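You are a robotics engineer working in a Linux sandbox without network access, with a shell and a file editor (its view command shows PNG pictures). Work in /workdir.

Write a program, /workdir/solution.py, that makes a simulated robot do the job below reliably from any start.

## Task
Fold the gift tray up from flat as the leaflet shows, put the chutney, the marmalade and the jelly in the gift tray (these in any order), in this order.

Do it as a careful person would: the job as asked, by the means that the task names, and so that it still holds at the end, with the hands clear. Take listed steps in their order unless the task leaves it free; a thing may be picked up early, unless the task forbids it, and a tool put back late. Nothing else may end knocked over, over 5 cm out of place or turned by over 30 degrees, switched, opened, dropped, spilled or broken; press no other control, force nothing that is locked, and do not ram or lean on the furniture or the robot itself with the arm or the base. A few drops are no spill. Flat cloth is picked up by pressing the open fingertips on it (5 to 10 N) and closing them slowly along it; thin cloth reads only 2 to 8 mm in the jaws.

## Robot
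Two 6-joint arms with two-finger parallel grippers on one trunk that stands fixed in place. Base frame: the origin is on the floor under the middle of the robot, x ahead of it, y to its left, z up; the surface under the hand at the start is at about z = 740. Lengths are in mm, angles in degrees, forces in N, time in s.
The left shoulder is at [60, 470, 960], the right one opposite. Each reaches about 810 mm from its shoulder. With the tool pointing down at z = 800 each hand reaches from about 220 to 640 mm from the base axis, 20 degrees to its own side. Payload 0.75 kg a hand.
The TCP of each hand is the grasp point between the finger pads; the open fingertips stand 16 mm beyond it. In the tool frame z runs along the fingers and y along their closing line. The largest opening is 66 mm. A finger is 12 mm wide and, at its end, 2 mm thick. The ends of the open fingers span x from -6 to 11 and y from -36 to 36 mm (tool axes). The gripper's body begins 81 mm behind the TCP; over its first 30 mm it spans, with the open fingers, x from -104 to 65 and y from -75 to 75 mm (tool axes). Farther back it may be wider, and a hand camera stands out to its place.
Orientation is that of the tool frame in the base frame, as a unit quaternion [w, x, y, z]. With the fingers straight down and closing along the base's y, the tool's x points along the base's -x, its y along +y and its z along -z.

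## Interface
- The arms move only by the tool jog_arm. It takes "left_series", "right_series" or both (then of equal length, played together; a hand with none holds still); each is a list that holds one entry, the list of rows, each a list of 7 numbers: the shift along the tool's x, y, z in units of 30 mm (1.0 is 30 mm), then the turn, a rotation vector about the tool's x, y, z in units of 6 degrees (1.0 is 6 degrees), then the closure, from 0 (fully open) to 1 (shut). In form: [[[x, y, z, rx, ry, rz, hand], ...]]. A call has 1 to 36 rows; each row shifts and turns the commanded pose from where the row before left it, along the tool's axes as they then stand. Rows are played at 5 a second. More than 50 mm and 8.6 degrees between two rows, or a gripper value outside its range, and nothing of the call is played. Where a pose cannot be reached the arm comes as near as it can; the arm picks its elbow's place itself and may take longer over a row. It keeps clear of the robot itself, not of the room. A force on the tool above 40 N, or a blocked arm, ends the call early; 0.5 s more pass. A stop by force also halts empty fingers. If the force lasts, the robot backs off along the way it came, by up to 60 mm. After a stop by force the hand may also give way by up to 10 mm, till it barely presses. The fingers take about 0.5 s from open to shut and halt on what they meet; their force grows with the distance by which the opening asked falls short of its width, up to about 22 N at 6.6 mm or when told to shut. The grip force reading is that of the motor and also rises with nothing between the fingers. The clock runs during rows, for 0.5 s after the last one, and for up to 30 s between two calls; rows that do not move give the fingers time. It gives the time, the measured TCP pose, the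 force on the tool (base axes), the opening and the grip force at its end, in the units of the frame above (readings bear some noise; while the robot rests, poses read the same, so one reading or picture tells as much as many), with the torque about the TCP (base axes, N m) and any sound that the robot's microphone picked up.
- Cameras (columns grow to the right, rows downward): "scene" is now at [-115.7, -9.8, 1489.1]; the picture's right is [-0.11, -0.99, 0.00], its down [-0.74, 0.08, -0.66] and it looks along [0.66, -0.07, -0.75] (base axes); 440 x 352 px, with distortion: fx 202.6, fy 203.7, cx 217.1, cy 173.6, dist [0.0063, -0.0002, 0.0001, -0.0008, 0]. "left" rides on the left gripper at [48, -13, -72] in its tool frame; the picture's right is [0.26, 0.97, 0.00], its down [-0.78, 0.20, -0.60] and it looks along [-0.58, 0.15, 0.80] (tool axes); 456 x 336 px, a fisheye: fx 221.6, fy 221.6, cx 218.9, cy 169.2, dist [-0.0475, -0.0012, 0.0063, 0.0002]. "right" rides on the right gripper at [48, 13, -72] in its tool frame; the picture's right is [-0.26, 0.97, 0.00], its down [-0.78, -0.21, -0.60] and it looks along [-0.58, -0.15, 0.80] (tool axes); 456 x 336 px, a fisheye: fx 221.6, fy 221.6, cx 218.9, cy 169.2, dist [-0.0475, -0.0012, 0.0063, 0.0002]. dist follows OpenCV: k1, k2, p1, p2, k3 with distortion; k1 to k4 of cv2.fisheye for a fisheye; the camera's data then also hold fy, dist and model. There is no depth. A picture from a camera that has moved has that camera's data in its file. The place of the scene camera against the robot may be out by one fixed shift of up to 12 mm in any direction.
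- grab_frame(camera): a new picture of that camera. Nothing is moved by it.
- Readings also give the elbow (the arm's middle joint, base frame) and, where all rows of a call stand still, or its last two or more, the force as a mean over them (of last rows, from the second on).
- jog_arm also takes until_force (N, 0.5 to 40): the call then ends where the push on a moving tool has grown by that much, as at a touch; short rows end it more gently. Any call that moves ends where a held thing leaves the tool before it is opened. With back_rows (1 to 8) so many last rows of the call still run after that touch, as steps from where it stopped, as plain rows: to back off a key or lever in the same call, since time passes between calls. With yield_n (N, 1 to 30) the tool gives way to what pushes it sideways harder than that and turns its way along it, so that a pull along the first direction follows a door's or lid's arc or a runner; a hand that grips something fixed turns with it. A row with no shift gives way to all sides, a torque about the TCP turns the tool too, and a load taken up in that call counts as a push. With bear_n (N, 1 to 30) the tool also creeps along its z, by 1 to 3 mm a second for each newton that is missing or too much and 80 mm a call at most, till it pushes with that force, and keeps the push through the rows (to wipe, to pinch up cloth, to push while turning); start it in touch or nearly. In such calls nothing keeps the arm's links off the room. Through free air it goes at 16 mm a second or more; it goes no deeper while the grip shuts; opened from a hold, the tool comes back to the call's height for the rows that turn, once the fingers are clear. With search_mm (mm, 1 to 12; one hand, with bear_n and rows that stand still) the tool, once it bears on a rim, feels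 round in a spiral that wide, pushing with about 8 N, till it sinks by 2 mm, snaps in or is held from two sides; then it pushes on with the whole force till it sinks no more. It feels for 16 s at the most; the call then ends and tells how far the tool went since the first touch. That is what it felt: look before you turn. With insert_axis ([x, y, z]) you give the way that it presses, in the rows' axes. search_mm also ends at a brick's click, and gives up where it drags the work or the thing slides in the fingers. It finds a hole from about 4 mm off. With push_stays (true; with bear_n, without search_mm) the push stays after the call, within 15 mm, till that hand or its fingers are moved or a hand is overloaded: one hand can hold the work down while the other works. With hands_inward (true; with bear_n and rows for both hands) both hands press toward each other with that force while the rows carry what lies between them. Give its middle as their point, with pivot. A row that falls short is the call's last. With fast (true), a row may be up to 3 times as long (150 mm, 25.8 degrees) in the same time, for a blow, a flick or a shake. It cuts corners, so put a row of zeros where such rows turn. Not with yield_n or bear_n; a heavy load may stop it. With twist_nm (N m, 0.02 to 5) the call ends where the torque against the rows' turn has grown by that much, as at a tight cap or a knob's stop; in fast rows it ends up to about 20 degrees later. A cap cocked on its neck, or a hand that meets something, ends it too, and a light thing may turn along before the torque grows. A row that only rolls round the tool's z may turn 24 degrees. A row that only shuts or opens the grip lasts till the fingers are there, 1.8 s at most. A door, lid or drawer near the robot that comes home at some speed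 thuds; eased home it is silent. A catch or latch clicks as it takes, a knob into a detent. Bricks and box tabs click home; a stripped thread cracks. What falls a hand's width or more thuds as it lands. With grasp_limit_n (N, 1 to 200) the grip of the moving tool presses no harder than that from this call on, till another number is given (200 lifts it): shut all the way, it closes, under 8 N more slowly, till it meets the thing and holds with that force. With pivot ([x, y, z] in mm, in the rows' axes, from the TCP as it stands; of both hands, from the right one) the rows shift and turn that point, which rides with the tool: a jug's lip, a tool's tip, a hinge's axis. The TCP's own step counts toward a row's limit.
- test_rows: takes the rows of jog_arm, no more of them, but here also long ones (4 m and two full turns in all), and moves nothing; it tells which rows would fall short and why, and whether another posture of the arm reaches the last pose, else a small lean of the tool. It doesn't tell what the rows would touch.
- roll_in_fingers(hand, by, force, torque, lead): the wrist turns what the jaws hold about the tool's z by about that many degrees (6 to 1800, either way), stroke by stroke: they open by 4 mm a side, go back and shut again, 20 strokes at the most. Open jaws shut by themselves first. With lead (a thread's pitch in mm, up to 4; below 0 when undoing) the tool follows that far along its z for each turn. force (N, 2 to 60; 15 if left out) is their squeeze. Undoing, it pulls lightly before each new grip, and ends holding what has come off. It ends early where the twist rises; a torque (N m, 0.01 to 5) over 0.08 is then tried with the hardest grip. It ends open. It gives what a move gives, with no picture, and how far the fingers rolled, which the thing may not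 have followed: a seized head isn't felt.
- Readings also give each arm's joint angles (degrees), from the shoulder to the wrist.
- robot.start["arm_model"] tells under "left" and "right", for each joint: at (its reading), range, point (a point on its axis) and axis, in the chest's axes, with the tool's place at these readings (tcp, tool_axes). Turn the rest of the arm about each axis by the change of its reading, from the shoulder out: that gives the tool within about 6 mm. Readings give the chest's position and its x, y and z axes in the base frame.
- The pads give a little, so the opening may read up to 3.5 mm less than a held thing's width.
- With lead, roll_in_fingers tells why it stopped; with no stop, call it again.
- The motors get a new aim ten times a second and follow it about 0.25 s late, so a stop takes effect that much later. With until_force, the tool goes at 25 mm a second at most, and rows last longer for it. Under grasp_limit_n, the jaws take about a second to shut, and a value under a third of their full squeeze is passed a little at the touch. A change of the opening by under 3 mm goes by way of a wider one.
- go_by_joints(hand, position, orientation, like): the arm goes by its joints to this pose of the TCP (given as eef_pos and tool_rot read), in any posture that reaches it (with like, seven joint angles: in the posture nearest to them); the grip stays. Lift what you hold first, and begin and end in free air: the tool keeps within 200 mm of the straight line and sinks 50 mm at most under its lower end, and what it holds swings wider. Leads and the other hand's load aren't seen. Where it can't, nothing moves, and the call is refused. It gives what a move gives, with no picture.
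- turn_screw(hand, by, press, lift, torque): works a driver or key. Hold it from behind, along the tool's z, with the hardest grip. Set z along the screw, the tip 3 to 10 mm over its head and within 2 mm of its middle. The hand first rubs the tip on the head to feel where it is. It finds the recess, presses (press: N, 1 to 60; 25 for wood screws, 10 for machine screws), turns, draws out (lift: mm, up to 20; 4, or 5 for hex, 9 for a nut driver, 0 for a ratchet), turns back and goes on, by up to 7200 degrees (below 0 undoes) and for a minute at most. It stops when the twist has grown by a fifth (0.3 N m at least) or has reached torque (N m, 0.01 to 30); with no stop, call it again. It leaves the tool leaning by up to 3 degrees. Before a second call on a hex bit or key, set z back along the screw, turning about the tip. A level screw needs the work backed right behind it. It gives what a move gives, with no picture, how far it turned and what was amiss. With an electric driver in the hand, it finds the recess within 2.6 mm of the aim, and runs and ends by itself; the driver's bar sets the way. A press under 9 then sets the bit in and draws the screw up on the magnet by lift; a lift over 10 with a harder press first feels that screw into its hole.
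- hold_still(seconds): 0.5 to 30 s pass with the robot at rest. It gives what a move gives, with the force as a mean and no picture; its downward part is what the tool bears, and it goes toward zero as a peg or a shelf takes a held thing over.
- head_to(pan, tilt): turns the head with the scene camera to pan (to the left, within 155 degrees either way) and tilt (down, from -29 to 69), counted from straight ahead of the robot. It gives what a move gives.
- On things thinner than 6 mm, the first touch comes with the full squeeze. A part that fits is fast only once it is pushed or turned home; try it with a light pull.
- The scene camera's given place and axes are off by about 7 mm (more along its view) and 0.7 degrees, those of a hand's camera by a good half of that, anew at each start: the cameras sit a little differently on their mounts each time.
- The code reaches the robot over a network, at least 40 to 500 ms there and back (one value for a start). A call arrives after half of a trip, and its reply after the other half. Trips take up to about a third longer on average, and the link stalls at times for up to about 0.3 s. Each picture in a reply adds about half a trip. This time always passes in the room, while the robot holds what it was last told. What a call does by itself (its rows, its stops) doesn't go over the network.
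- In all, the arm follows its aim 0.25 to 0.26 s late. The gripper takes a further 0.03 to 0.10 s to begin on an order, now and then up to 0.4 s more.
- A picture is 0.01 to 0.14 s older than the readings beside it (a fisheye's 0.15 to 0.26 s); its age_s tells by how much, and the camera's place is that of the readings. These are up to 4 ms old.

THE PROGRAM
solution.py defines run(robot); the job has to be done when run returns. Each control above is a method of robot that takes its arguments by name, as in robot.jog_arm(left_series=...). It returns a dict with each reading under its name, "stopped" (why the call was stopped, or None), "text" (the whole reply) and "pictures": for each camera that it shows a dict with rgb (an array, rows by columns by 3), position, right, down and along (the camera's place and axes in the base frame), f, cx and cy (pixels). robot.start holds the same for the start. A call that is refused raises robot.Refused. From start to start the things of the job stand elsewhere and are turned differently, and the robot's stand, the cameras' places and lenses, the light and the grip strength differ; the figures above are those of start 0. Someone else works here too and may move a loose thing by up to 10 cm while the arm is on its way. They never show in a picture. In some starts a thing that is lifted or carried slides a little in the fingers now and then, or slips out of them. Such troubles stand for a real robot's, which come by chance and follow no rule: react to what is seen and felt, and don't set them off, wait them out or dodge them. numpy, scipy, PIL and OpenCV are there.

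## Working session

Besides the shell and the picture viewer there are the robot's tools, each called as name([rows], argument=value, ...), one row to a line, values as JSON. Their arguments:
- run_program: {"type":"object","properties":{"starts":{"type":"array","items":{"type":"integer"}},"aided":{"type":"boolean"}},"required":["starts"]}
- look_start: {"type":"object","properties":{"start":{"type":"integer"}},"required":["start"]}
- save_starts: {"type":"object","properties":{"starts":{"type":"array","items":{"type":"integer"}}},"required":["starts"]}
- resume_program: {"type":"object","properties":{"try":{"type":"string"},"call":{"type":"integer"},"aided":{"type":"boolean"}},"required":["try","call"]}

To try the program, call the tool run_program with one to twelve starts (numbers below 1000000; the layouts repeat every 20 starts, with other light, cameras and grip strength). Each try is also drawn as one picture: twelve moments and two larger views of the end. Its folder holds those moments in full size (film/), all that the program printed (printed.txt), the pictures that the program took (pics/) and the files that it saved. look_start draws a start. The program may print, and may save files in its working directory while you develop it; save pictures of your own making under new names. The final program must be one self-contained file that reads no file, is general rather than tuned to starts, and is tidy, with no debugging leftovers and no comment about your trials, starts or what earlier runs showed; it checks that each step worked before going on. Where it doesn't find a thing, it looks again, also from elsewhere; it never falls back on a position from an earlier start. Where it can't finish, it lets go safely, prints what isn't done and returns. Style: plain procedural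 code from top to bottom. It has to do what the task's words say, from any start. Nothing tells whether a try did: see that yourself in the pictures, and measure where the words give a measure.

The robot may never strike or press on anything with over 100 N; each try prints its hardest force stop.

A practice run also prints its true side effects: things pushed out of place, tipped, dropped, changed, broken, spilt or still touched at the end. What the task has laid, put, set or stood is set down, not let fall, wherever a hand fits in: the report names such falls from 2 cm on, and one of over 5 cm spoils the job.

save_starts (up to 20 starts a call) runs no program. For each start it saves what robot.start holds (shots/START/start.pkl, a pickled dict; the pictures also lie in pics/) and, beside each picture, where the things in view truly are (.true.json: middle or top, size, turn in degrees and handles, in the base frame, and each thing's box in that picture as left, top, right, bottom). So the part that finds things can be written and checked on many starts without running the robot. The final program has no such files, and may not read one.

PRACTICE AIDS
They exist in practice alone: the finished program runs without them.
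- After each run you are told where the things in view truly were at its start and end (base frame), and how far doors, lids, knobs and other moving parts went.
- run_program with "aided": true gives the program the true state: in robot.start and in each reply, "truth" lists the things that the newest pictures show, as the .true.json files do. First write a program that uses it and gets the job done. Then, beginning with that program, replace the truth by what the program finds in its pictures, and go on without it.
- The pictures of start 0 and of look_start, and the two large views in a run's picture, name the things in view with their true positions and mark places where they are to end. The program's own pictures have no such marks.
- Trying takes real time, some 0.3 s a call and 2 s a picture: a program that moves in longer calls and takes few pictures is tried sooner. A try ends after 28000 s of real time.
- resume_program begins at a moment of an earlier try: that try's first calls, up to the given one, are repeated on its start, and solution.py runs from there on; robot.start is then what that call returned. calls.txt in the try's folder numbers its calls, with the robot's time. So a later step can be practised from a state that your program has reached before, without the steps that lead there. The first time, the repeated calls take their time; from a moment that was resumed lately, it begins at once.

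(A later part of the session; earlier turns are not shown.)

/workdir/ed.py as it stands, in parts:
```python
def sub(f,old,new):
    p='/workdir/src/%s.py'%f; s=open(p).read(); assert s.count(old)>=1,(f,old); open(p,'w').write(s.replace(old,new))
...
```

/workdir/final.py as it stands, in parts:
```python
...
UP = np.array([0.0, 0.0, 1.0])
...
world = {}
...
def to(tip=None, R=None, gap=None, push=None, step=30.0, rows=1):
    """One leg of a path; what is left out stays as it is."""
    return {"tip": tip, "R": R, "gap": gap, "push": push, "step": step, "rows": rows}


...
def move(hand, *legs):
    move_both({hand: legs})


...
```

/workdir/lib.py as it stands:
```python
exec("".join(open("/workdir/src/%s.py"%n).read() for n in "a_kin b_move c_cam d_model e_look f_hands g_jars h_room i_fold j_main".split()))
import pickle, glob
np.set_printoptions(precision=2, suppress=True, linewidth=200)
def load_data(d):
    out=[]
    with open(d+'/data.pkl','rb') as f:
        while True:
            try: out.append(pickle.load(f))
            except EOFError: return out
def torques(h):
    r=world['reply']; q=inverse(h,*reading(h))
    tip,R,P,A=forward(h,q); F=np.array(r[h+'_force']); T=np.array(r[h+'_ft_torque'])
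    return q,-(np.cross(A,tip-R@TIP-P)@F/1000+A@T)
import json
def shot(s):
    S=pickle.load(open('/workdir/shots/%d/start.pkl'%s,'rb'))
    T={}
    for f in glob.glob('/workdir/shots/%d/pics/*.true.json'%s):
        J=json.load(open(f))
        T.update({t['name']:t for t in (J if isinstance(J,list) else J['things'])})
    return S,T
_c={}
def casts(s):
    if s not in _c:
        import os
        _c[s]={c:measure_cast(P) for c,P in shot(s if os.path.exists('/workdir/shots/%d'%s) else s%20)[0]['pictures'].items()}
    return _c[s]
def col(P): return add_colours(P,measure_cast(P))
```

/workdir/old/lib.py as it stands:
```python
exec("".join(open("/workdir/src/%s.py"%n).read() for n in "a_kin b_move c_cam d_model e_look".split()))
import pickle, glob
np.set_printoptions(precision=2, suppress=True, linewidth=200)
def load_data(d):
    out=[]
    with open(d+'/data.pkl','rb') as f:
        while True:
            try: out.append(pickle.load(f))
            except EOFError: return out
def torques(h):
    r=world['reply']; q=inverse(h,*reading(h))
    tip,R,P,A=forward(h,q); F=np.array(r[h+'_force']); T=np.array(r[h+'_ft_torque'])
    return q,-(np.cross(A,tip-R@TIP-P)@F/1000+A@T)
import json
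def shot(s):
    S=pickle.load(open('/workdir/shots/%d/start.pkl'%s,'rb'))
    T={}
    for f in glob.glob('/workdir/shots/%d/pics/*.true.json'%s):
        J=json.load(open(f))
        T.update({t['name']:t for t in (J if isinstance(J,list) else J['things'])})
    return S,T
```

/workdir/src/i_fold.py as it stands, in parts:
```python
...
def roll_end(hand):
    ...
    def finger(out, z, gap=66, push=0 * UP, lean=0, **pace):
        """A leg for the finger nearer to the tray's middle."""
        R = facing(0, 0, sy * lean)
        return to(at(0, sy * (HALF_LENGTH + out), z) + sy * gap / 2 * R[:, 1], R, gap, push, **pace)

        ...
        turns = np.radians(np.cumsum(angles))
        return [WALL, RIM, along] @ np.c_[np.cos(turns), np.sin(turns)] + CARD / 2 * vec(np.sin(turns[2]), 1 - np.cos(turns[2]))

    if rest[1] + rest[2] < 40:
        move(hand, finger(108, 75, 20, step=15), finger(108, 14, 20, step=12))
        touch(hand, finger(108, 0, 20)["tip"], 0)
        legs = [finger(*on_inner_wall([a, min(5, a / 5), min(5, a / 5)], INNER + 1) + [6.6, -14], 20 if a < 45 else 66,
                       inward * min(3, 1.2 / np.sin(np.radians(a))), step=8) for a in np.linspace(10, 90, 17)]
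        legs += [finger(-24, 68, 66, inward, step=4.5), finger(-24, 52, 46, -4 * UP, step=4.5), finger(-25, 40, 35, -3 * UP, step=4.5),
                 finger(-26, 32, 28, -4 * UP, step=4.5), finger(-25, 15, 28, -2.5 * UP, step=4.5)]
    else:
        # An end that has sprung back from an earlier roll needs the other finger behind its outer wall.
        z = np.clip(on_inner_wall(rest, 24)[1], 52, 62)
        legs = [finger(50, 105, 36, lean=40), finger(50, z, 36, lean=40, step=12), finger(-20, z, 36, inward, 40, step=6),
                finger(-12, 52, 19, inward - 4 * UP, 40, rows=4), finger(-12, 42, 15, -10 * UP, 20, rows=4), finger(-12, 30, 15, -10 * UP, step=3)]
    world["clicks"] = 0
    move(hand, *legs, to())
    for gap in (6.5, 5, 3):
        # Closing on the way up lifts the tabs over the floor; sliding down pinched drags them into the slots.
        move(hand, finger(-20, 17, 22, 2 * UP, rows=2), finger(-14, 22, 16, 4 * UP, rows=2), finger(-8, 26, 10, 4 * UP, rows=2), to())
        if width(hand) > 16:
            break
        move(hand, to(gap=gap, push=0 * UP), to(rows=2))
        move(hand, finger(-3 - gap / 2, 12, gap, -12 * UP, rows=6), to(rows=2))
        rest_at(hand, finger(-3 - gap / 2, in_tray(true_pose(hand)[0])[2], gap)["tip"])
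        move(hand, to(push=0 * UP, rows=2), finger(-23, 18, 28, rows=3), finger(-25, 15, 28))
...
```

```bash
cd /workdir; cat src/d_model.py src/e_look.py
```

```text
# The tray's axes: x across it, away from the robot; y along it, to the left; z up from the table.
HALF_WIDTH, HALF_LENGTH, EAR_CREASE = 59.0, 120.8, 117.3
WALL, RIM, INNER, CARD = 45.0, 6.8, 43.0, 3.0
WOOD = (0.2, -0.27)
END = ("outer", "rim", "inner")
CREASES = ([("wall", sx) for sx in SIGNS] + [("ear", sx, sy) for sx in SIGNS for sy in SIGNS]
           + [(name, sy) for sy in SIGNS for name in END])
SHAPES = {"floor": [(-59, -120.8), (59, -120.8), (59, 120.8), (-59, 120.8)],
          "wall": [(0, -117.3), (45, -117.3), (45, 117.3), (0, 117.3)],
          "ear": [(0, 3), (48, 3), (51.5, 6.5), (51.5, 26), (29, 41.5), (0, 43.5)],
          "outer": [(0, -60.5), (45, -60.5), (45, 60.5), (0, 60.5)],
          "rim": [(0, -56.7), (6.8, -56.7), (6.8, 56.7), (0, 56.7)],
          "inner": [(0, -56.7), (43, -53.5), (43, -42.5), (45.7, -40.5), (45.7, -21.5), (43, -19.5),
                    (43, 19.5), (45.7, 21.5), (45.7, 40.5), (43, 42.5), (43, 53.5), (0, 56.7)]}
# The angles that a crease is looked for at; an end's three creases go together.
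STATES = {"wall": [[a] for a in (0, 8, 16, 26, 38, 50, 62, 74, 85)],
          "outer": [[a, 0, 0] for a in (0, 10, 20, 35)] + [[50, rim, inner] for rim in (8, 30, 54) for inner in (5, 30, 55)] + [[90, 90, 90]]}


def panels(angles):
    """Origin, outward axis and axis along the crease of the floor and of each crease's panel."""
    found = {("floor",): (vec(0, 0, CARD / 2), vec(1, 0, 0), vec(0, 1, 0))}
    a = dict(zip(CREASES, np.radians(angles)))
    for sx in SIGNS:
        c, s = np.cos(a["wall", sx]), np.sin(a["wall", sx])
        origin, rise, inward = vec(sx * HALF_WIDTH, 0, CARD / 2), vec(sx * c, 0, s), vec(-sx * s, 0, c)
        found["wall", sx] = origin, rise, vec(0, 1, 0)
        for sy in SIGNS:
            out = vec(0, sy, 0) * np.cos(a["ear", sx, sy]) + inward * np.sin(a["ear", sx, sy])
            found["ear", sx, sy] = origin + vec(0, sy * EAR_CREASE, 0), out, rise
    for sy in SIGNS:
        origin, turned = vec(0, sy * HALF_LENGTH, CARD / 2), 0.0
        for name, length in (("outer", WALL), ("rim", RIM), ("inner", INNER)):
            turned += a[name, sy]
            out = vec(0, sy * np.cos(turned), np.sin(turned))
            found[name, sy] = origin, out, vec(1, 0, 0)
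            origin = origin + length * out
    return np.array([found[key] for key in [("floor",)] + CREASES])


def edge_marks(spacing, start):
    """Points along the panels' edges: panel number, place on the panel, outward normal, whether the edge is a crease."""
    marks = []
    for number, key in enumerate([("floor",)] + CREASES):
        shape = np.array(SHAPES[key[0]], float)
        for a, b in zip(shape, np.roll(shape, -1, 0)):
            n, d = max(1, int(np.linalg.norm(b - a) / spacing)), unit(b - a)
            crease = {"floor": True, "wall": d[1] < 0.5, "ear": d[1] < -0.99, "inner": d[1] < -0.99}.get(key[0], d[0] == 0)
            marks += [(number, *(a + (b - a) * (i + start) / n), d[1], -d[0], crease) for i in range(n)]
    return np.array(marks)


MARKS, RINGS = edge_marks(4.5, 0.5), edge_marks(16, 0)


def mark_points(marks, angles):
    frames = panels(angles)[marks[:, 0].astype(int)]
    return frames[:, 0] + marks[:, 1:2] * frames[:, 1] + marks[:, 2:3] * frames[:, 2], frames


def silhouette(picture, camera, angles):
    mask = np.zeros(picture["rgb"].shape[:2], np.uint8)
    pixels = np.round(project(picture, camera, mark_points(RINGS, angles)[0]) * 8).astype(np.int32)
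    for number in range(len(CREASES) + 1):
        cv2.fillPoly(mask, [pixels[RINGS[:, 0] == number]], 1, shift=3)
    return mask


def ramp(values, low, high):
    return np.clip((values - low) / (high - low), 0, 1)


def colour_layers(picture):
    """The picture's channels, its brightness, and where it shows the middle of the table, neither dark nor burnt out."""
    r, g, b = cv2.split(cv2.GaussianBlur(picture["rgb"].astype(np.float32), (0, 0), 0.8) + 3)
    light, (place, axes) = r / np.percentile(r, 88), camera_of(picture)
    sights = (rays(picture, np.indices(r.shape)[::-1].transpose(1, 2, 0)) @ axes.T).reshape(*r.shape, 3)
    ground = place + sights * (TABLE - place[2]) / np.minimum(sights[..., 2:], -0.01)
    return r, g, b, light, (light > 0.6) & (g < 250) & (np.abs(ground[..., 0] - 480) < 200) & (np.abs(ground[..., 1]) < 400)


def measure_cast(picture):
    """How much redder and bluer than it is a camera shows the table's wood."""
    r, g, b, _, plain = colour_layers(picture)
    red, blue = np.log(r / g) - WOOD[0], np.log(b / g) - WOOD[1]
    bluer = np.percentile(np.r_[blue[plain], 0], 20)
    return np.median(np.r_[red[plain & (np.abs(blue - bluer) < 0.05) & (r < 252)], 0]), bluer


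def add_colours(picture, cast):
    """Per pixel: brightness, redness and blueness against the wood, and how much it looks like card."""
    r, g, b, light, plain = colour_layers(picture)
    red, blue = np.log(r / g) - cast[0], np.log(b / g) - cast[1]
    wood = plain & (blue < -0.17)
    wood_red, wood_blue = (np.median(red[wood]), np.median(blue[wood])) if wood.sum() > 2000 else WOOD
    full = np.clip(np.median(np.r_[blue[plain & (blue > wood_blue + 0.1)] - wood_blue, 0.25]), 0.15, 0.25)
    # Card that is lit only by the wood's glow shows redder and less blue.
    pink = ramp(blue - wood_blue + 1.2 * np.maximum(red - 0.39, 0), 0, full)
    pink = np.minimum(pink, np.maximum(ramp(b, 222, 250), ramp(g, 256, 250)))
    pink *= 0.5 + 0.5 * np.maximum(ramp(red, 0.1, 0.15), ramp(r, 240, 252))
    glare = (pink > 0.25) & (g > 200) & (red < 0.5 * np.median(np.r_[red[(pink > 0.7) & (light > 0.6)], 0]) - 0.03)
    if picture["model"] == "fisheye":
        light[cv2.morphologyEx(np.uint8(glare), cv2.MORPH_OPEN, np.ones((3, 3))) > 0] = 0.35
    picture.update(light=light, shade=np.log(g + 17), red=(red - max(wood_red, 0.17)) / (4 * full), blue=(blue - wood_blue) / (4 * full), pink=pink.astype(np.float32),
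                   card=np.float32((2 * ramp(pink, 0.35, 0.75) - 1) * (cv2.erode(light, np.ones((3, 3))) > 0.4)))
    return picture


def agreement(picture, camera, angles):
    """Pixels of card that the model covers, less the other pixels that it covers."""
    return float(picture["card"][silhouette(picture, camera, angles) > 0].sum())


def search_place(picture, camera, angles, steps):
    """Slide and spin the camera over the model till they agree best."""
    best = agreement(picture, camera, angles)
    for step in steps:
        for _ in range(6):
            pivot = vec(*np.clip(camera[0][:2], -60, 60), 0)
            tries = [(camera[0] + step * vec(x, y, 0), camera[1]) for x in (-1, 0, 1) for y in (-1, 0, 1) if x or y]
            tries += [(pivot + R @ (camera[0] - pivot), R @ camera[1]) for R in (rot("z", s * step / 2.5) for s in SIGNS)]
            scores = [agreement(picture, other, angles) for other in tries]
            if max(scores) <= best:
                break
            best, camera = max(scores), tries[np.argmax(scores)]
    return camera


def search_creases(picture, camera, angles, creases):
    """Change a crease's state where another one, with its own best camera place, agrees clearly better."""
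    for key in [key for key in creases if key[0] in STATES]:
        first = CREASES.index(key)
        tries = [np.r_[angles[:first], state, angles[first + len(state):]] for state in STATES[key[0]]]
        best = max(((search_place(picture, camera, other, (8, 4, 2)), other) for other in tries), key=lambda pair: agreement(picture, *pair))
        if agreement(picture, *best) > 1.003 * agreement(picture, camera, angles):
            camera, angles = best
    return camera, angles


def measure_ear(picture, camera, angles, key):
    """An ear stands before other card, so its angle is told by the shading at its edges."""
    number = CREASES.index(key)
    marks = MARKS[(MARKS[:, 0] == number + 1) & (MARKS[:, 5] == 0) & (MARKS[:, 2] > 8)]
    edges = np.minimum(cv2.morphologyEx(picture["shade"], cv2.MORPH_GRADIENT, np.ones((5, 5))), 0.4)
    lit = np.float32(cv2.erode(cv2.dilate(picture["light"], np.ones((5, 5))), np.ones((11, 11))) > 0.33)

    def contrast(a):
        pixels = project(picture, camera, mark_points(marks, np.r_[angles[:number], a, angles[number + 1:]])[0])
        return sample(edges * lit, pixels).sum() / (sample(lit, pixels).sum() + 3) * (1.2 if a > 70 else 1)

    return max((-36, -20, 0, 20, 45, 80, 85, 90), key=contrast)


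def outline_matches(picture, camera, angles, reach):
    """Where the card's outline is seen near where the model puts it."""
    points, frames = mark_points(MARKS, angles)
    pixels = project(picture, camera, points)
    along = project(picture, camera, points + 0.5 * (MARKS[:, 3:4] * frames[:, 2] - MARKS[:, 4:5] * frames[:, 1])) - pixels
    normals = along[:, ::-1] * [1, -1] / np.maximum(np.linalg.norm(along, axis=1, keepdims=True), 1e-6)
    outward = project(picture, camera, points + 0.5 * (MARKS[:, 3:4] * frames[:, 1] + MARKS[:, 4:5] * frames[:, 2])) - pixels
    normals *= np.where(np.sum(normals * outward, 1) < 0, -1, 1)[:, None]
    across = np.cross(frames[:, 1], frames[:, 2])
    lifted = project(picture, camera, points + CARD / 2 * across) - pixels
    # A cut edge isn't pink, so there the outline is that of the face turned to the camera.
    face = np.sign(np.where(MARKS[:, 5], np.sum(lifted * normals, 1), np.sum(across * (camera[0] - points), 1)))
    pixels = pixels + face[:, None] * lifted
    mask = silhouette(picture, camera, angles).astype(np.float32)
    free = np.all([sample(mask, pixels + beyond) < 0.2 for beyond in (2.5 * normals, 5 * normals, 2.5 * normals + 8 * outward)], 0)
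    steps = np.arange(-reach - 4, reach + 5)
    lines = pixels[:, None] + steps[None, :, None] * normals[:, None]
    lit = cv2.erode(sample(picture["light"], lines), np.ones((1, 9), np.uint8)) > 0.4
    drop = cv2.filter2D(sample(picture["pink"], lines), -1, vec(0.2, 0.4, 0.4, 0, -0.4, -0.4, -0.2)[None])
    score = np.where(lit & (np.abs(steps) <= reach), drop * (1 - 0.3 * np.abs(steps) / reach), 0)
    best = np.clip(np.argmax(score, 1), 1, len(steps) - 2)
    before, peak, after = [drop[np.arange(len(best)), best + i] for i in (-1, 0, 1)]
    offset = steps[best] + np.clip(0.5 * (after - before) / np.maximum(2 * peak - before - after, 1e-3), -1, 1)
    seen = free & (score.max(1) > 0.25)
    return {"marks": MARKS[seen], "face": face[seen], "normals": normals[seen], "visible": np.sum(seen | free & lit[:, reach + 4]),
            "pixels": (pixels + offset[:, None] * normals)[seen]}


def outline_errors(picture, camera, angles, found):
    points, frames = mark_points(found["marks"], angles)
    points = points + CARD / 2 * found["face"][:, None] * np.cross(frames[:, 1], frames[:, 2])
    return np.sum((project(picture, camera, points) - found["pixels"]) * found["normals"], 1)


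def fit_outline(picture, camera, angles, doubt, reaches):
    """Camera pose (tray axes) and crease angles that lay the model on the picture; doubt: how far each may be off."""
    def unpack(x):
        x = x * doubt
        return (camera[0] + x[:3], from_rotvec(np.radians(x[3:6])) @ camera[1]), angles + x[6:]

    x = np.zeros(len(doubt))
    for reach in reaches:
        found = outline_matches(picture, *unpack(x), reach)
        for _ in range(3):
            error = outline_errors(picture, *unpack(x), found)
            J = np.array([(outline_errors(picture, *unpack(x + 0.01 * e), found) - error) / 0.01 if d else 0 * error
                          for e, d in zip(np.eye(len(x)), doubt)]).T
            weight = 1 / (1 + (error / (0.3 * reach)) ** 2) / (0.3 * reach) ** 2
            x = x - np.linalg.solve(J.T @ (J * weight[:, None]) + np.eye(len(x)), J.T @ (weight * error) + x)
    good = np.sum(np.abs(outline_errors(picture, *unpack(x), found)) < 1.5)
    return {"camera": unpack(x)[0], "angles": unpack(x)[1], "good": good, "share": good / max(found["visible"], 1)}


JAR_RADIUS, LID_RADIUS, JAR_HEIGHT = 23.5, 22.3, 62.0
JARS = ("chutney", "marmalade", "jelly")
FINGER_EDGE = np.array([[-16.7, 33, -60.2], [-5, 33, 0], [4.9, 32.7, 0], [13.7, 52, -43.2]])


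def at(x, y, z):
    """A point given in the tray's axes."""
    return world["origin"] + world["axes"] @ vec(x, y, z)


def facing(spin, lean_x=0.0, lean_y=0.0):
    """Tool axes: spun about the vertical, the body leaning toward the tray's x and y."""
    return world["axes"] @ rot("y", lean_x) @ rot("x", -lean_y) @ rot("z", spin) @ DOWN


def in_tray(point):
    return (point - world["origin"]) @ world["axes"]


def angle(*key):
    return world["angles"][CREASES.index(key)]


def walls_up():
    return max(angle("wall", sx) for sx in SIGNS) > 30


def expect(key, *angles):
    first = CREASES.index(key)
    world["angles"][first:first + len(angles)] = angles


def yaw_of(R):
    return np.degrees(np.arctan2(R[1, 0] - R[0, 1], R[0, 0] + R[1, 1]))


def grab(camera):
    return add_colours(world["robot"].grab_frame(camera=camera)["pictures"][camera], world["casts"][camera])


def calibrate_camera(hand, picture):
    """The camera's pose on the gripper, from where the open fingers show in its picture."""
    tip, R = reading(hand)
    place, axes = camera_of(picture)
    camera = (R.T @ (place - tip), R.T @ axes)
    points, ways = [], []
    for sy in SIGNS:
        edge = FINGER_EDGE * [1, sy, 1]
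        for a, b, n in zip(edge, edge[1:], (20, 8, 20)):
            points += [a + (b - a) * (i + 1) / (n + 1) for i in range(n)]
            ways += [sy * unit(b - a)] * n
    points = np.array(points)
    along = project(picture, camera, points + ways) - project(picture, camera, points)
    normals = along[:, ::-1] * [1, -1] / np.linalg.norm(along, axis=1, keepdims=True)
    best = np.zeros(3)
    for step, blur in ((2, 3), (0.6, 1.5), (0.15, 0.8)):
        light = cv2.GaussianBlur(np.clip(picture["light"], 0.25, 0.7), (0, 0), blur)
        shifts = best + step * np.mgrid[-6:7, -6:7, -6:7].reshape(3, -1).T
        pixels = project(picture, camera, points - shifts[:, None])
        contrast = sample(light, pixels + (blur + 0.7) * normals) - sample(light, pixels - (blur + 0.7) * normals)
        best = shifts[np.argmax(contrast.mean(1))]
    arms[hand]["camera"] = (camera[0] + best, camera[1])


def hand_camera(hand):
    tip, R = true_pose(hand)
    return tip + R @ arms[hand]["camera"][0], R @ arms[hand]["camera"][1]


def hide_jars(picture, camera, feet):
    """Leave the jars out of what the picture tells about the card."""
    ring = [(JAR_RADIUS + 6) * rot("z", a)[0] + z * UP for a in range(0, 360, 20) for z in (0, JAR_HEIGHT + 4)]
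    for foot in feet:
        seen = (foot + ring - camera[0]) @ camera[1]
        if seen[:, 2].min() > 0:
            hull = cv2.convexHull(to_pixels(picture, seen).astype(np.int32))
            for layer in ("light", "card"):
                cv2.fillConvexPoly(picture[layer], hull, 0)


def look(hand, creases=(), close=False):
    """Find the tray with a hand's camera: its place, its creases' angles, and the hand's true height and lean."""
    arm, picture = arms[hand], grab(hand)
    if not close:
        height, *lean = np.median(arm["errors"], 0)
        correct(hand, height * UP, from_rotvec(lean))
    place, axes = hand_camera(hand)
    hide_jars(picture, (place, axes), world["jars"].values())
    camera, angles = (in_tray(place), world["axes"].T @ axes), world["angles"]
    known = 1 / min(len(arm["errors"]) ** 2, 3 if creases and not walls_up() else 10)
    doubt = vec(4, 4, 1, 0.2, 0.2, 0.5) if close else vec(10, 10, 10 * known, 3 * known, 3 * known, 3)

    def fit_from(camera, start):
        loose = [0 if key[0] != "wall" and a > 70 else 12 if key in creases else 0 if abs(a) < 3 else 1.5 for key, a in zip(CREASES, start)]
        fit = fit_outline(picture, camera, start, np.r_[doubt, loose], (20, 12, 8, 5, 3, 3)[close:])
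        return {**fit, "merit": fit["good"] * fit["share"] ** 2 * (1 if start is angles else 0.85)}

    guesses = [(camera, angles)]
    if not close:
        guesses.append((search_place(picture, camera, angles, (16, 8, 4, 2)), angles))
    if creases:
        guesses.append(search_creases(picture, *guesses[-1], 2 * creases))
    fit = max((fit_from(*guess) for guess in guesses), key=lambda fit: fit["merit"])
    points, share = (20, 0.4) if apart(fit["camera"][0], camera[0]) < 8 and len(world["seated"]) == 2 else (30, 0.6)
    if fit["good"] < points or fit["share"] < share:
        raise Trouble(f"the {hand} camera doesn't make out the tray")
    R = fit["camera"][1] @ arm["camera"][1].T
    tip = fit["camera"][0] - R @ arm["camera"][0]
    read_tip, read_R = reading(hand)
    if "yaw" in world and len(arm["spins"]) < 7:
        arm["spins"].append(np.clip(world["yaw"] - yaw_of(read_R @ R.T), -7, 7))
    axes = rot("z", yaw_of(read_R @ R.T) + np.median(arm["spins"] or [0]))
    shift, twist = (TABLE + tip[2] - read_tip[2]) * UP, axes @ R @ read_R.T
    world.update(origin=read_tip + shift - axes @ tip, axes=axes, angles=fit["angles"])
    for key in creases:
        if key[0] == "ear":
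            expect(key, measure_ear(picture, fit["camera"], fit["angles"], key))
    arm["errors"] = [np.r_[shift[2], to_rotvec(twist)]] + [error for error in arm["errors"] if error.any()]
    correct(hand, shift, twist)
    return fit


def from_above(picture, camera, image, xs, ys, z):
    """A layer of the picture, laid on a level plane: rows by x, columns by y."""
    grid = np.stack(np.meshgrid(xs, ys, [z], indexing="ij"), -1)[:, :, 0]
    return sample(image, project(picture, camera, grid))


def find_tray(picture):
    """The tray's origin and axes in a picture of the scene camera, or None."""
    place, axes = camera_of(picture)
    xs, ys = np.arange(200, 760, 4.0), np.arange(-560, 560, 4.0)
    card = cv2.morphologyEx((from_above(picture, (place, axes), picture["card"], xs, ys, TABLE) > 0).astype(np.uint8), cv2.MORPH_OPEN, np.ones((5, 5)))
    _, labels, stats, _ = cv2.connectedComponentsWithStats(card)
    guesses = [(world["origin"], world["axes"])] if "origin" in world else []
    for label in 1 + np.argsort(-stats[1:, cv2.CC_STAT_AREA])[:3]:
        i, j = np.nonzero(labels == label)
        along = np.linalg.eigh(np.cov(i, j))[1][:, 1]
        guesses.append((vec(xs[i].mean(), ys[j].mean(), TABLE), rot("z", np.degrees(np.arctan2(along[1], along[0])) % 180 - 90)))
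    if not guesses:
        return None
    camera = max((search_place(picture, ((place - origin) @ R, R.T @ axes), world["angles"], (16, 8, 4)) for origin, R in guesses),
                 key=lambda camera: agreement(picture, camera, world["angles"]))
    camera = fit_outline(picture, camera, world["angles"], np.r_[40, 40, 6, 0.5, 0.5, 4, np.zeros(len(CREASES))], (5, 3, 3))["camera"]
    mask = silhouette(picture, camera, world["angles"])
    core, ring = cv2.erode(mask, np.ones((3, 3))) > 0, cv2.dilate(mask, np.ones((11, 11))) > mask
    if core.sum() < 700 or np.mean(picture["card"][core] > 0) - np.mean(picture["card"][ring] > 0) < 0.5:
        return None
    sights = (vec([0, 100, 0], [0, -100, 0]) - camera[0]) @ camera[1] @ axes.T
    left, right = place + sights * (TABLE - place[2]) / sights[:, 2:]
    return (left + right) / 2, rot("z", np.degrees(np.arctan2(right[0] - left[0], left[1] - right[1])))


def find_table_edge(picture):
    """How far ahead the table begins: the first dark line on the way from the tray to the robot."""
    xs = np.arange(world["origin"][0], 190, -2.0)
    light = from_above(picture, camera_of(picture), picture["light"], xs, np.arange(-280, 280, 8.0), TABLE) + 0.02
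    fall = np.median(light[6:] / light[:-6], axis=1)
    first = np.argmax(np.r_[fall[:-1] < 0.85, True])
    return xs[first + np.argmin(fall[first:first + 6]) + 3]


def lid_colour(picture, name):
    red, blue = picture["red"], picture["blue"]
    depth, steps, hue = {"chutney": (red, (0.22, 0.37, 0.55, 1.2), ramp(blue, 0.0, 0.12) * ramp(blue - 0.4 * red, 0.32, 0.2)),
                         "marmalade": (red - 0.3 * blue, (0.07, 0.2, 0.32, 0.8), ramp(blue, 0.14, 0.06) * ramp(red + 0.6 * blue, 0.65, 0.5)),
                         "jelly": (blue - 0.25 * picture["light"], (0.12, 0.21, 0.33, 0.8), ramp(blue - red, 0.03, 0.15) * ramp(red, -0.1, 0.0))}[name]
    return (np.interp(depth, steps, (0, 0.6, 1, 1.8)) * hue * ramp(picture["light"], 0.2, 0.3)).astype(np.float32)


def find_lid(picture, camera, name, xs, ys):
    """Where on a grid a disc of the lid's colour stands out most, its last known place being favoured, and how well."""
    colour = from_above(picture, camera, lid_colour(picture, name), xs, ys, TABLE + JAR_HEIGHT)
    n = int(45 / (xs[1] - xs[0]))
    x, y = np.mgrid[-n:n + 1, -n:n + 1] * (xs[1] - xs[0])
    spots = [np.hypot(x, y) < LID_RADIUS] + [np.hypot(x - 37 * np.cos(a), y - 37 * np.sin(a)) < 8 for a in np.arange(12) * np.pi / 6]
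    disc, *ring = [cv2.filter2D(colour, -1, spot / spot.sum()) for spot in spots]
    score = disc - np.maximum(np.mean(ring, 0), np.minimum(ring[:6], ring[6:]).max(0))
    last = world["jars"].get(name, 0 * UP)
    i, j = np.unravel_index(np.argmax(score + 0.12 * (np.hypot(xs[:, None] - last[0], ys - last[1]) < 50)), score.shape)
    return vec(xs[i], ys[j], TABLE), score[i, j]


def fit_lid(picture, camera, foot, lower=6):
    """Lay the lid's rim on the picture's colour edges; gives the jar's foot and how clearly the rim is seen."""
    image = np.log(cv2.GaussianBlur(picture["rgb"].astype(np.float32), (0, 0), 0.9) + 20)
    ways = np.array([rot("z", a)[0] for a in range(0, 360, 8)])
    weight = np.where(ways @ (camera[0] - foot) < JAR_RADIUS, 1, 0.3)
    for step, blur, levels in ((2.0, 1.8, lower // 2), (0.6, 1.2, 3)):
        feet = foot + step * np.mgrid[-6:7, -6:7, -levels:4].reshape(3, -1).T
        inside, outside = [sample(image, project(picture, camera, feet[:, None] + JAR_HEIGHT * UP + (LID_RADIUS + s * blur) * ways)) for s in SIGNS]
        clearness = np.sqrt(np.minimum(np.linalg.norm(inside - outside, axis=2), 0.8)) @ weight / weight.sum()
        foot = feet[np.argmax(clearness)]
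    return foot, clearness.max()


def look_at_jar(hand, name):
    """Find a jar with a hand's camera; gives how far it is from where it was thought to be."""
    picture, camera, near = grab(hand), hand_camera(hand), world["jars"][name]
    fits = []
    while len(fits) < 3 and all(clearness < 0.6 for _, clearness in fits):
        foot, score = find_lid(picture, camera, name, near[0] + np.arange(-120, 121, 2.0), near[1] + np.arange(-120, 121, 2.0))
        fits.append(fit_lid(picture, camera, foot + 4 * unit((foot - camera[0]) * [1, 1, 0])) if score > 0.15 else (foot, 0))
        hide_jars(picture, camera, [foot])
    foot, clearness = max(fits, key=lambda fit: fit[1])
    if clearness < 0.45:
        raise Trouble(f"the {hand} camera doesn't see the {name}")
    world["jars"][name] = vec(foot[0], foot[1], TABLE)
    correct(hand, arms[hand]["shift"] + (TABLE - foot[2]) * UP, arms[hand]["twist"])
    return np.linalg.norm(world["jars"][name] - near)


def find_jars(picture):
    feet, camera = {}, camera_of(picture)
    for name in ("jelly", "chutney", "marmalade"):
        foot, score = find_lid(picture, camera, name, np.arange(world["edge"] - 15, 760, 3.0), np.arange(-620, 620, 3.0))
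        if score > 0.35:
            feet[name] = foot + 7 * unit((foot - camera[0]) * [1, 1, 0])
            hide_jars(picture, camera, [feet[name]])
    return feet


def survey():
    """Find the tray and the jars with the scene camera, turning the head if one is missing."""
    for head in (None, (0, 52), (25, 48), (-25, 48)):
        if head:
            note(world["robot"].head_to(pan=head[0], tilt=head[1]))
        picture = grab("scene")
        origin, axes = find_tray(picture) or (None, None)
        if origin is None:
            continue
        if "origin" not in world or np.linalg.norm(origin - world["origin"]) > 35 or abs(yaw_of(axes.T @ world["axes"])) > 8:
            world.update(origin=origin, axes=axes)
        world.setdefault("edge", find_table_edge(picture))
        feet = find_jars(picture)
        if len(feet) == len(JARS):
            world.update(view=picture, yaw=yaw_of(axes), jars={name: foot + world["origin"] - origin for name, foot in feet.items()})
            return
    raise Trouble("the tray or a jar is not to be seen")
```

```bash
cd /workdir; cat src/x_dev.py; cat ed.py; cat lg.sh; ls runs | tail -30
```

```text
# ---- dev helpers
import pickle, time, sys, copy, traceback
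np.set_printoptions(precision=1, suppress=True, linewidth=200)
LOG = open("log.txt", "w")
DEV = {"n": 0, "snaps": 0, "A": np.zeros(12), "told": np.zeros(12), "T": {}, "flip": None}
NAMES = "N F nr nl fr fl Ro Rr Ri Lo Lr Li".split()
def log(*a): _print(*a, file=LOG, flush=True)
_print = print
def print(*a):
    _print(*[str(x)[:110] for x in a]); log("PRINT", *a)

def take_truth(r):
    T = {t["name"]: t for t in r.get("truth", []) or []}
    DEV["T"].update(T)
    if "gift tray" in T and DEV["flip"] is None: DEV["flip"] = np.sin(np.radians(T["gift tray"]["yaw"])) < 0
    N, F, L, R = ("front", "back", "left", "right") if DEV["flip"] else ("back", "front", "right", "left")
    for i, k in enumerate(CREASES):
        if k[0] == "wall": n = (N if k[1] < 0 else F) + " wall"
        elif k[0] == "ear": n = (R if k[2] < 0 else L) + " " + (N if k[1] < 0 else F) + " ear"
        else: n = (R if k[1] < 0 else L) + {"outer": " outer wall", "rim": " wall top", "inner": " inner wall"}[k[0]]
        if "gift tray " + n in T: DEV["A"][i] = T["gift tray " + n]["now"]

def changed():
    A, told = DEV["A"], DEV["told"]
    s = " ".join("%s=%.0f" % (n, a) for n, a, b in zip(NAMES, A, told) if abs(a - b) > 1.4)
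    DEV["told"] = np.where(abs(A - told) > 1.4, A, told)
    g = DEV["T"].get("gift tray")
    if g:
        p = np.r_[g["centre"][:2], g["yaw"] % 180 - 90]
        if np.abs(p - DEV.get("p", 0)).max() > 2: DEV["p"] = p; s += " @%s" % p.round().astype(int)
    for n in JARS:
        j = DEV["T"].get(n)
        if j:
            p = np.r_[j["centre"], j.get("tilt") or 0]
            if np.abs(p - DEV.get(n, 0)).max() > 2: DEV[n] = p; s += " %s%s" % (n[:3], p.round().astype(int))
    return s

def caller():
    f = sys._getframe(2)
    while f.f_code.co_name in ("move", "move_both", "command", "jaws", "grab", "call"): f = f.f_back
    return "%s:%d" % (f.f_code.co_name, f.f_lineno - f.f_code.co_firstlineno)

class Counter:
    def __init__(self, robot): self.r = robot; self.start = robot.start; self.Refused = robot.Refused
    def __getattr__(self, name):
        def call(**k):
            DEV["n"] += 1
            r = getattr(self.r, name)(**k)
            take_truth(r)
            if name == "grab_frame":
                DEV["snaps"] += 1
                pickle.dump({"pic": r["pictures"][k["camera"]], "cam": k["camera"], "T": DEV["T"], "A": DEV["A"], "arms": arms, "by": caller(), "args": DEV.get("args"),
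                             "world": {a: ({x: y for x, y in b.items() if x != "pictures"} if a == "reply" else b) for a, b in world.items() if a != "robot"}}, open("snap_%03d.pkl" % DEV["snaps"], "wb"))
                return r
            with open("data.pkl", "ab") as f: pickle.dump(({a: v for a, v in r.items() if a not in ("pictures",)}, arms), f)
            s = ""
            for h in HANDS:
                if (h + "_series" in k or k.get("hand") == h) and "origin" in world:
                    old, world["reply"] = world["reply"], r
                    s += " %s%s e%s w%.0f" % (h[0], in_tray(true_pose(h)[0]).round().astype(int), ((true_pose(h)[0] - arms[h]["goal"][0]) @ world["axes"]).round().astype(int), r[h + "_width"])
                    world["reply"] = old
            known = ("clock", "left_", "right_", "chest", "head pan", "stops so far", "left joints allow", "right joints allow")
            extra = [l[:110] for l in r["text"].split("\n") if l and not l.startswith(known)]
            log(re.sub(r"\[ ", "[", re.sub(" +", " ", "#%d %s%s | %s %s" % (DEV["n"], caller(), s, changed(), "!! %s" % extra if extra else ""))))
            return r
        return call

_look, _look_at_jar, _survey, _attempt, _begin, _run, _touch = look, look_at_jar, survey, attempt, begin, run, touch
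def tray_err():
    g = DEV["T"].get("gift tray")
    est = np.r_[world["origin"][:2], yaw_of(world["axes"])]
    return "err%s" % (est - np.r_[g["centre"][:2], g["yaw"] % 180 - 90]).round().astype(int) if g else "at%s" % est.round().astype(int)
def look(hand, creases=(), close=False):
    DEV["args"] = (creases, close)
    try: F = _look(hand, creases, close)
    except Trouble:
        log("  look", DEV["snaps"], hand, "FAILED"); raise
    log("  look", DEV["snaps"], hand[0], "%d %.2f" % (F["good"], F["share"]), tray_err(), "dz%.1f" % arms[hand]["shift"][2], "tw", np.degrees(to_rotvec(arms[hand]["twist"]))[:2],
        " ".join("%s=%.0f(%.0f)" % (n, a, b) for n, a, b, k in zip(NAMES, world["angles"], DEV["A"], CREASES) if k in creases or DEV["T"] and abs(a - b) > 12))
    return F
def look_at_jar(hand, name):
    DEV["args"] = name
    try: d = _look_at_jar(hand, name)
    except Trouble:
        log("  jar", DEV["snaps"], hand, name, "FAILED"); raise
    j = DEV["T"].get(name)
    log("  jar", DEV["snaps"], hand[0], name, "moved %.1f" % d, "err", (world["jars"][name][:2] - (j["centre"][:2] if j else 0)).round(), "dz%.1f" % arms[hand]["shift"][2])
    return d
def survey():
    _survey()
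    log("  survey", DEV["snaps"], tray_err(), "edge %d" % world["edge"], *[(world["jars"][n][:2] - (DEV["T"][n]["centre"][:2] if n in DEV["T"] else 0)).round().astype(int) for n in JARS], changed())
def touch(hand, tip, force):
    z = arms[hand]["shift"][2]; _touch(hand, tip, force); log("  touch", hand[0], "%.1f" % (z - arms[hand]["shift"][2]))
class Enough(Exception): pass
def attempt(what, step):
    if STOP and what.startswith(STOP): 
        pickle.dump(({k: v for k, v in world.items() if k != "robot"}, arms, DEV), open("stage%d.pkl" % DEV["n"], "wb")); log("== stop call", DEV["n"]); raise Enough()
    pickle.dump(({k: v for k, v in world.items() if k != "robot"}, arms, DEV), open("stage%d.pkl" % DEV["n"], "wb"))
    log("==", what, "call", DEV["n"], "t=%d" % world["reply"]["clock"])
    _attempt(what, step)
def begin(robot):
    if not RESUME:
        take_truth(robot.start); return _begin(robot)
    w, a, d = pickle.load(open("/workdir/runs/%s/stage%d.pkl" % RESUME, "rb"))
    world.update(w); arms.update(a); DEV.update(d); world["robot"] = robot
def run(robot):
    try: _run(Counter(robot))
    except Enough: pass
    except Exception: log(traceback.format_exc()); raise
    log("END t=%d" % world["reply"]["clock"], " ".join("%s=%.0f" % x for x in zip(NAMES, DEV["A"])))
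_carry = carry
def carry(hand, name, spot, R):
    _carry(hand, name, spot, R); log("  slip %.1f" % arms[hand]["slip"])
def sub(f,old,new):
    p='/workdir/src/%s.py'%f; s=open(p).read(); assert s.count(old)>=1,(f,old); open(p,'w').write(s.replace(old,new))
def redef(f,name,new):
    import re
    p='/workdir/src/%s.py'%f; s=open(p).read(); i=s.index('\ndef %s('%name)+1
    m=re.search(r'\n\n\n(?=\S)',s[i:]); j=i+m.start()+1 if m else len(s)
    s=s[:i]+new.strip('\n')+'\n'+s[j:] if new else s[:i-2]+s[j:]
    open(p,'w').write(s)
# sh lg.sh RUN_startS "from-regex" nlines
awk "/$2/,0" runs/$1/log.txt | grep -v "look_round\|survey\|hover:\|hold:\|touch:\|take_stock\|let_go\|inspect:\|finger_bes" | cut -c1-${4:-130} | head -$3
041_start119
041_start16
042_start115
043_start109
043_start111
043_start142
043_start143
043_start144
043_start145
043_start146
043_start147
043_start148
043_start150
043_start154
043_start156
044_start156
044_start160
044_start161
044_start162
044_start166
044_start172
044_start173
044_start174
044_start175
044_start177
044_start178
044_start179
045_start156
046_start178
047_start156
```

```bash
cd /workdir; python3 - <<'E'
from ed import *
sub('i_fold','''        legs += [finger(-24, 68, 66, inward, step=4.5), finger(-24, 52, 46, -4 * UP, step=4.5), finger(-25, 40, 35, -3 * UP, step=4.5),
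                 finger(-26, 32, 28, -4 * UP, step=4.5), finger(-25, 15, 28, -2.5 * UP, step=4.5)]
''','''        legs += [finger(-24, 68, 66, inward, step=4.5), finger(-24, 52, 46, -4 * UP, step=4.5), finger(-25, 40, 35, -3 * UP, step=4.5)]
''')
sub('i_fold','''                finger(-12, 52, 19, inward - 4 * UP, 40, rows=4), finger(-12, 42, 15, -10 * UP, 20, rows=4), finger(-12, 30, 15, -10 * UP, step=3)]
    world["clicks"] = 0
    move(hand, *legs, to())
''','''                finger(-26, 49, 35, inward - 3 * UP, 36, step=4.5)]
    world["clicks"] = 0
    move(hand, *legs, finger(-26, 32, 28, -4 * UP, step=4.5), finger(-25, 15, 28, -2.5 * UP, step=4.5), to())
''')
E
for s in 161 172 175 177; do echo "#### $s"; grep -n "!!" runs/044_start$s/log.txt | cut -c1-330; done; cat t20.py
```

```text
#### 161
103:#90 raise_wall:17 l[1 80 34] e[8 0 17] w66 r[-8 -3 8] e[2 4 5] w0 | F=133 !! ['stopped in row 28 (right hand): the force on the tool passed its limit at 40 N (the readings are from after th']
199:#175 fold_ears:16 l[-21 124 7] e[26 35 -3] w0 | nl=93 @[399 -13 3] !! ['stopped in row 27 (right hand): the force on the tool passed its limit at 40 N (the readings are from after th']
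291:#257 roll_end:31 l[-2 118 23] e[-2 0 -3] w10 | Lo=90 Lr=76 Li=103 !! ['stopped in row 7 (left hand): the held thing left the tool; the commanded pose is now the measured one']
295:#261 roll_end:33 l[0 118 17] e[0 0 5] w9 | Lr=82 Li=98 !! ['heard: click, click']
336:#297 roll_end:31 r[3 -116 28] e[3 2 2] w13 | Rr=70 Ri=106 @[388 -2 2] !! ['stopped in row 7 (right hand): the held thing left the tool; the commanded pose is now the measured one']
340:#301 roll_end:33 r[3 -116 22] e[3 2 10] w9 | Rr=80 Ri=100 !! ['heard: click, click']
#### 172
121:#110 raise_wall:17 l[26 80 41] e[32 0 24] w66 r[-4 5 7] e[-3 3 4] w0 | F=48 @[373 -1 8] !! ['stopped in row 15 (right hand): the force on the tool passed its limit at 40 N (the readings are from after th']
263:#238 roll_end:33 l[-3 118 8] e[-3 0 -4] w9 | Lr=82 Li=99 !! ['heard: click, click']
326:#296 roll_end:31 r[-1 -116 26] e[-1 2 0] w22 | fr=89 Rr=69 Ri=92 !! ['stopped in row 7 (right hand): the held thing left the tool; the commanded pose is now the measured one']
330:#300 roll_end:33 r[0 -116 12] e[0 2 0] w9 | Ro=90 Rr=84 Ri=97 !! ['heard: click, click']
#### 175
174:#158 raise_wall:17 l[2 76 40] e[9 -4 23] w66 r[-1 6 7] e[0 3 4] w0 | F=83 @[377 -6 4] !! ['stopped in row 20 (right hand): the force on the tool passed its limit at 40 N (the readings are from after th']
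220:#198 slide_tray:16 l[6 61 4] e[-22 -8 1] w0 r[1 -57 4] e[-13 -5 1] w0 | !! ['stopped in row 3 (right hand): the force on the tool passed its limit at 40 N (the readings are from after the']
322:#289 roll_end:31 l[-1 117 23] e[-1 -1 -3] w10 | Lr=70 Li=109 !! ['stopped in row 7 (left hand): the held thing left the tool; the commanded pose is now the measured one']
326:#293 roll_end:33 l[0 118 13] e[0 0 1] w9 | Lr=80 Li=100 !! ['heard: click, click']
370:#332 roll_end:31 r[-2 -115 23] e[-2 2 -3] w10 | Rr=70 Ri=109 !! ['stopped in row 7 (right hand): the held thing left the tool; the commanded pose is now the measured one']
374:#336 roll_end:33 r[-2 -116 14] e[-2 2 2] w9 | Rr=81 Ri=99 !! ['heard: click, click']
#### 177
164:#150 raise_wall:17 l[-37 30 39] e[-42 0 19] w66 r[-3 -52 7] e[2 1 4] w0 | N=47 @[405 -25 -2] !! ['stopped in row 14 (right hand): the force on the tool passed its limit at 40 N (the readings are from after th']
284:#257 roll_end:33 l[1 118 14] e[1 0 2] w9 | Lr=80 Li=100 !! ['heard: click, click']
328:#296 roll_end:31 r[-2 -117 24] e[-2 1 -2] w13 | fr=90 Rr=76 Ri=103 !! ['stopped in row 7 (right hand): the held thing left the tool; the commanded pose is now the measured one']
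332:#300 roll_end:33 r[1 -116 17] e[1 2 5] w9 | Rr=81 Ri=99 !! ['heard: click, click']
359:#325 carry:13 r[109 -317 69] e[107 -320 -48] w0 | jel[502 -337 763 91] !! ['stopped in row 12 (right hand): the held thing left the tool; the commanded pose is now the measured one']
from lib import *
import sys,re
d='runs/'+sys.argv[1]
D=load_data(d); L=[l for l in open(d+'/log.txt') if l.startswith('#')]
for l,(r,a) in zip(L,D):
    if l.split()[0][1:] in sys.argv[2:]:
        print(l[:100]); print('\n'.join(x for x in r['text'].split('\n') if not re.match('chest|head|.*elbow|.*tool_rot|.*eef',x)))
```

```bash
cd /workdir; python3 t20.py 044_start161 173 174 175 | grep -v "joint\|torque" ; python3 t20.py 044_start175 197 198| grep -v "joint\|torque"; sed -n 205,226p runs/044_start175/log.txt | cut -c1-140
```

```text
#173 fold_ears:21 l[83 103 80] e[3 3 0] w0 | F=86 

clock: 426.7
left_force: [0.3, -0.4, -4.3]
left_width: 0.0
left_finger_force: 20.8
right_force: [3.2, 3.7, 16.1]
right_width: 0.0
right_finger_force: 20.4
stops so far: 1, the hardest at 40 N
#174 fold_ears:15 l[-108 130 14] e[-2 2 0] w0 | 

clock: 429.9
left_force: [1.3, 0.4, 3.5]
left_width: 0.0
left_finger_force: 21.3
right_force: [2.3, 3.5, 16.0]
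right_width: 0.0
right_finger_force: 21.0
stops so far: 1, the hardest at 40 N
#175 fold_ears:16 l[-21 124 7] e[26 35 -3] w0 | nl=93 @[399 -13 3] !! ['stopped in row 27 (right han
clock: 436.0
left_force: [7.6, -5.7, -3.8]
left_width: 0.0
left_finger_force: 21.3
right_force: [-1.4, -0.6, 1.0]
right_width: 0.0
right_finger_force: 0.1
stops so far: 2, the hardest at 40 N
stopped in row 27 (right hand): the force on the tool passed its limit at 40 N (the readings are from after the stop); the commanded pose is now the measured one
#197 touch:9 r[1 -60 3] e[1 0 0] w0 | 

clock: 431.1
left_force: [-0.1, -0.2, 13.0]
left_width: 0.0
left_finger_force: 26.0
right_force: [0.3, 0.8, 10.9]
right_width: 0.0
right_finger_force: 24.7
stops so far: 1, the hardest at 40 N
#198 slide_tray:16 l[6 61 4] e[-22 -8 1] w0 r[1 -57 4] e[-13 -5 1] w0 | !! ['stopped in row 3 (right
clock: 432.3
left_force: [3.3, -2.3, -0.9]
left_width: 0.0
left_finger_force: 26.2
right_force: [2.7, 2.9, 0.0]
right_width: 0.0
right_finger_force: 0.1
stops so far: 2, the hardest at 40 N
stopped in row 3 (right hand): the force on the tool passed its limit at 40 N (the readings are from after the stop); the commanded pose is now the measured one
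== raise the near wall call 185 t=404
#186 look_round:1 l[-25 442 219] e[0 0 -1] w66 r[-109 -415 220] e[-1 -1 0] w66 | 
  survey 43 err[-3  0 -1] edge 244 [-3  2] [-7 -1] [-12   1] 
#188 hover:3 l[0 59 73] e[0 -1 -2] w66 | 
  look 44 l 123 0.95 err[0 5 0] dz-1.7 tw [ 3.  -2.1] 
#190 hold:4 l[1 60 13] e[1 0 -2] w0 | 
#191 touch:2 l[2 60 5] e[2 0 4] w0 | 
#192 touch:9 l[2 60 3] e[2 0 0] w0 | 
  touch l 2.5
#193 hover:3 r[-3 -62 72] e[-3 -2 -3] w66 | 
  look 45 r 97 0.84 err[-1  2  0] dz0.5 tw [-0.7  2.3] 
#195 hold:4 r[-1 -60 13] e[-1 0 -2] w0 | 
#196 touch:2 r[1 -60 4] e[1 0 3] w0 | 
#197 touch:9 r[1 -60 3] e[1 0 0] w0 | 
  touch r 1.3
#198 slide_tray:16 l[6 61 4] e[-22 -8 1] w0 r[1 -57 4] e[-13 -5 1] w0 | !! ['stopped in row 3 (right hand): the force on the tool passed its
PRINT raise the near wall: stopped in row 3 (right hand): the force on the tool passed its limit at 40 N (the readings are from after the st
#199 take_stock:5 l[6 62 4] e[0 1 0] w0 | 
#200 let_go:5 l[7 52 15] e[1 -10 11] w66 | @[374 5 6] 
#201 take_stock:5 r[0 -57 4] e[0 0 0] w0 | 
#202 let_go:5 r[1 -47 14] e[1 11 10] w66 | 
#203 let_go:7 l[5 60 104] e[-1 -1 -1] w66 | @[374 2 6] 
```

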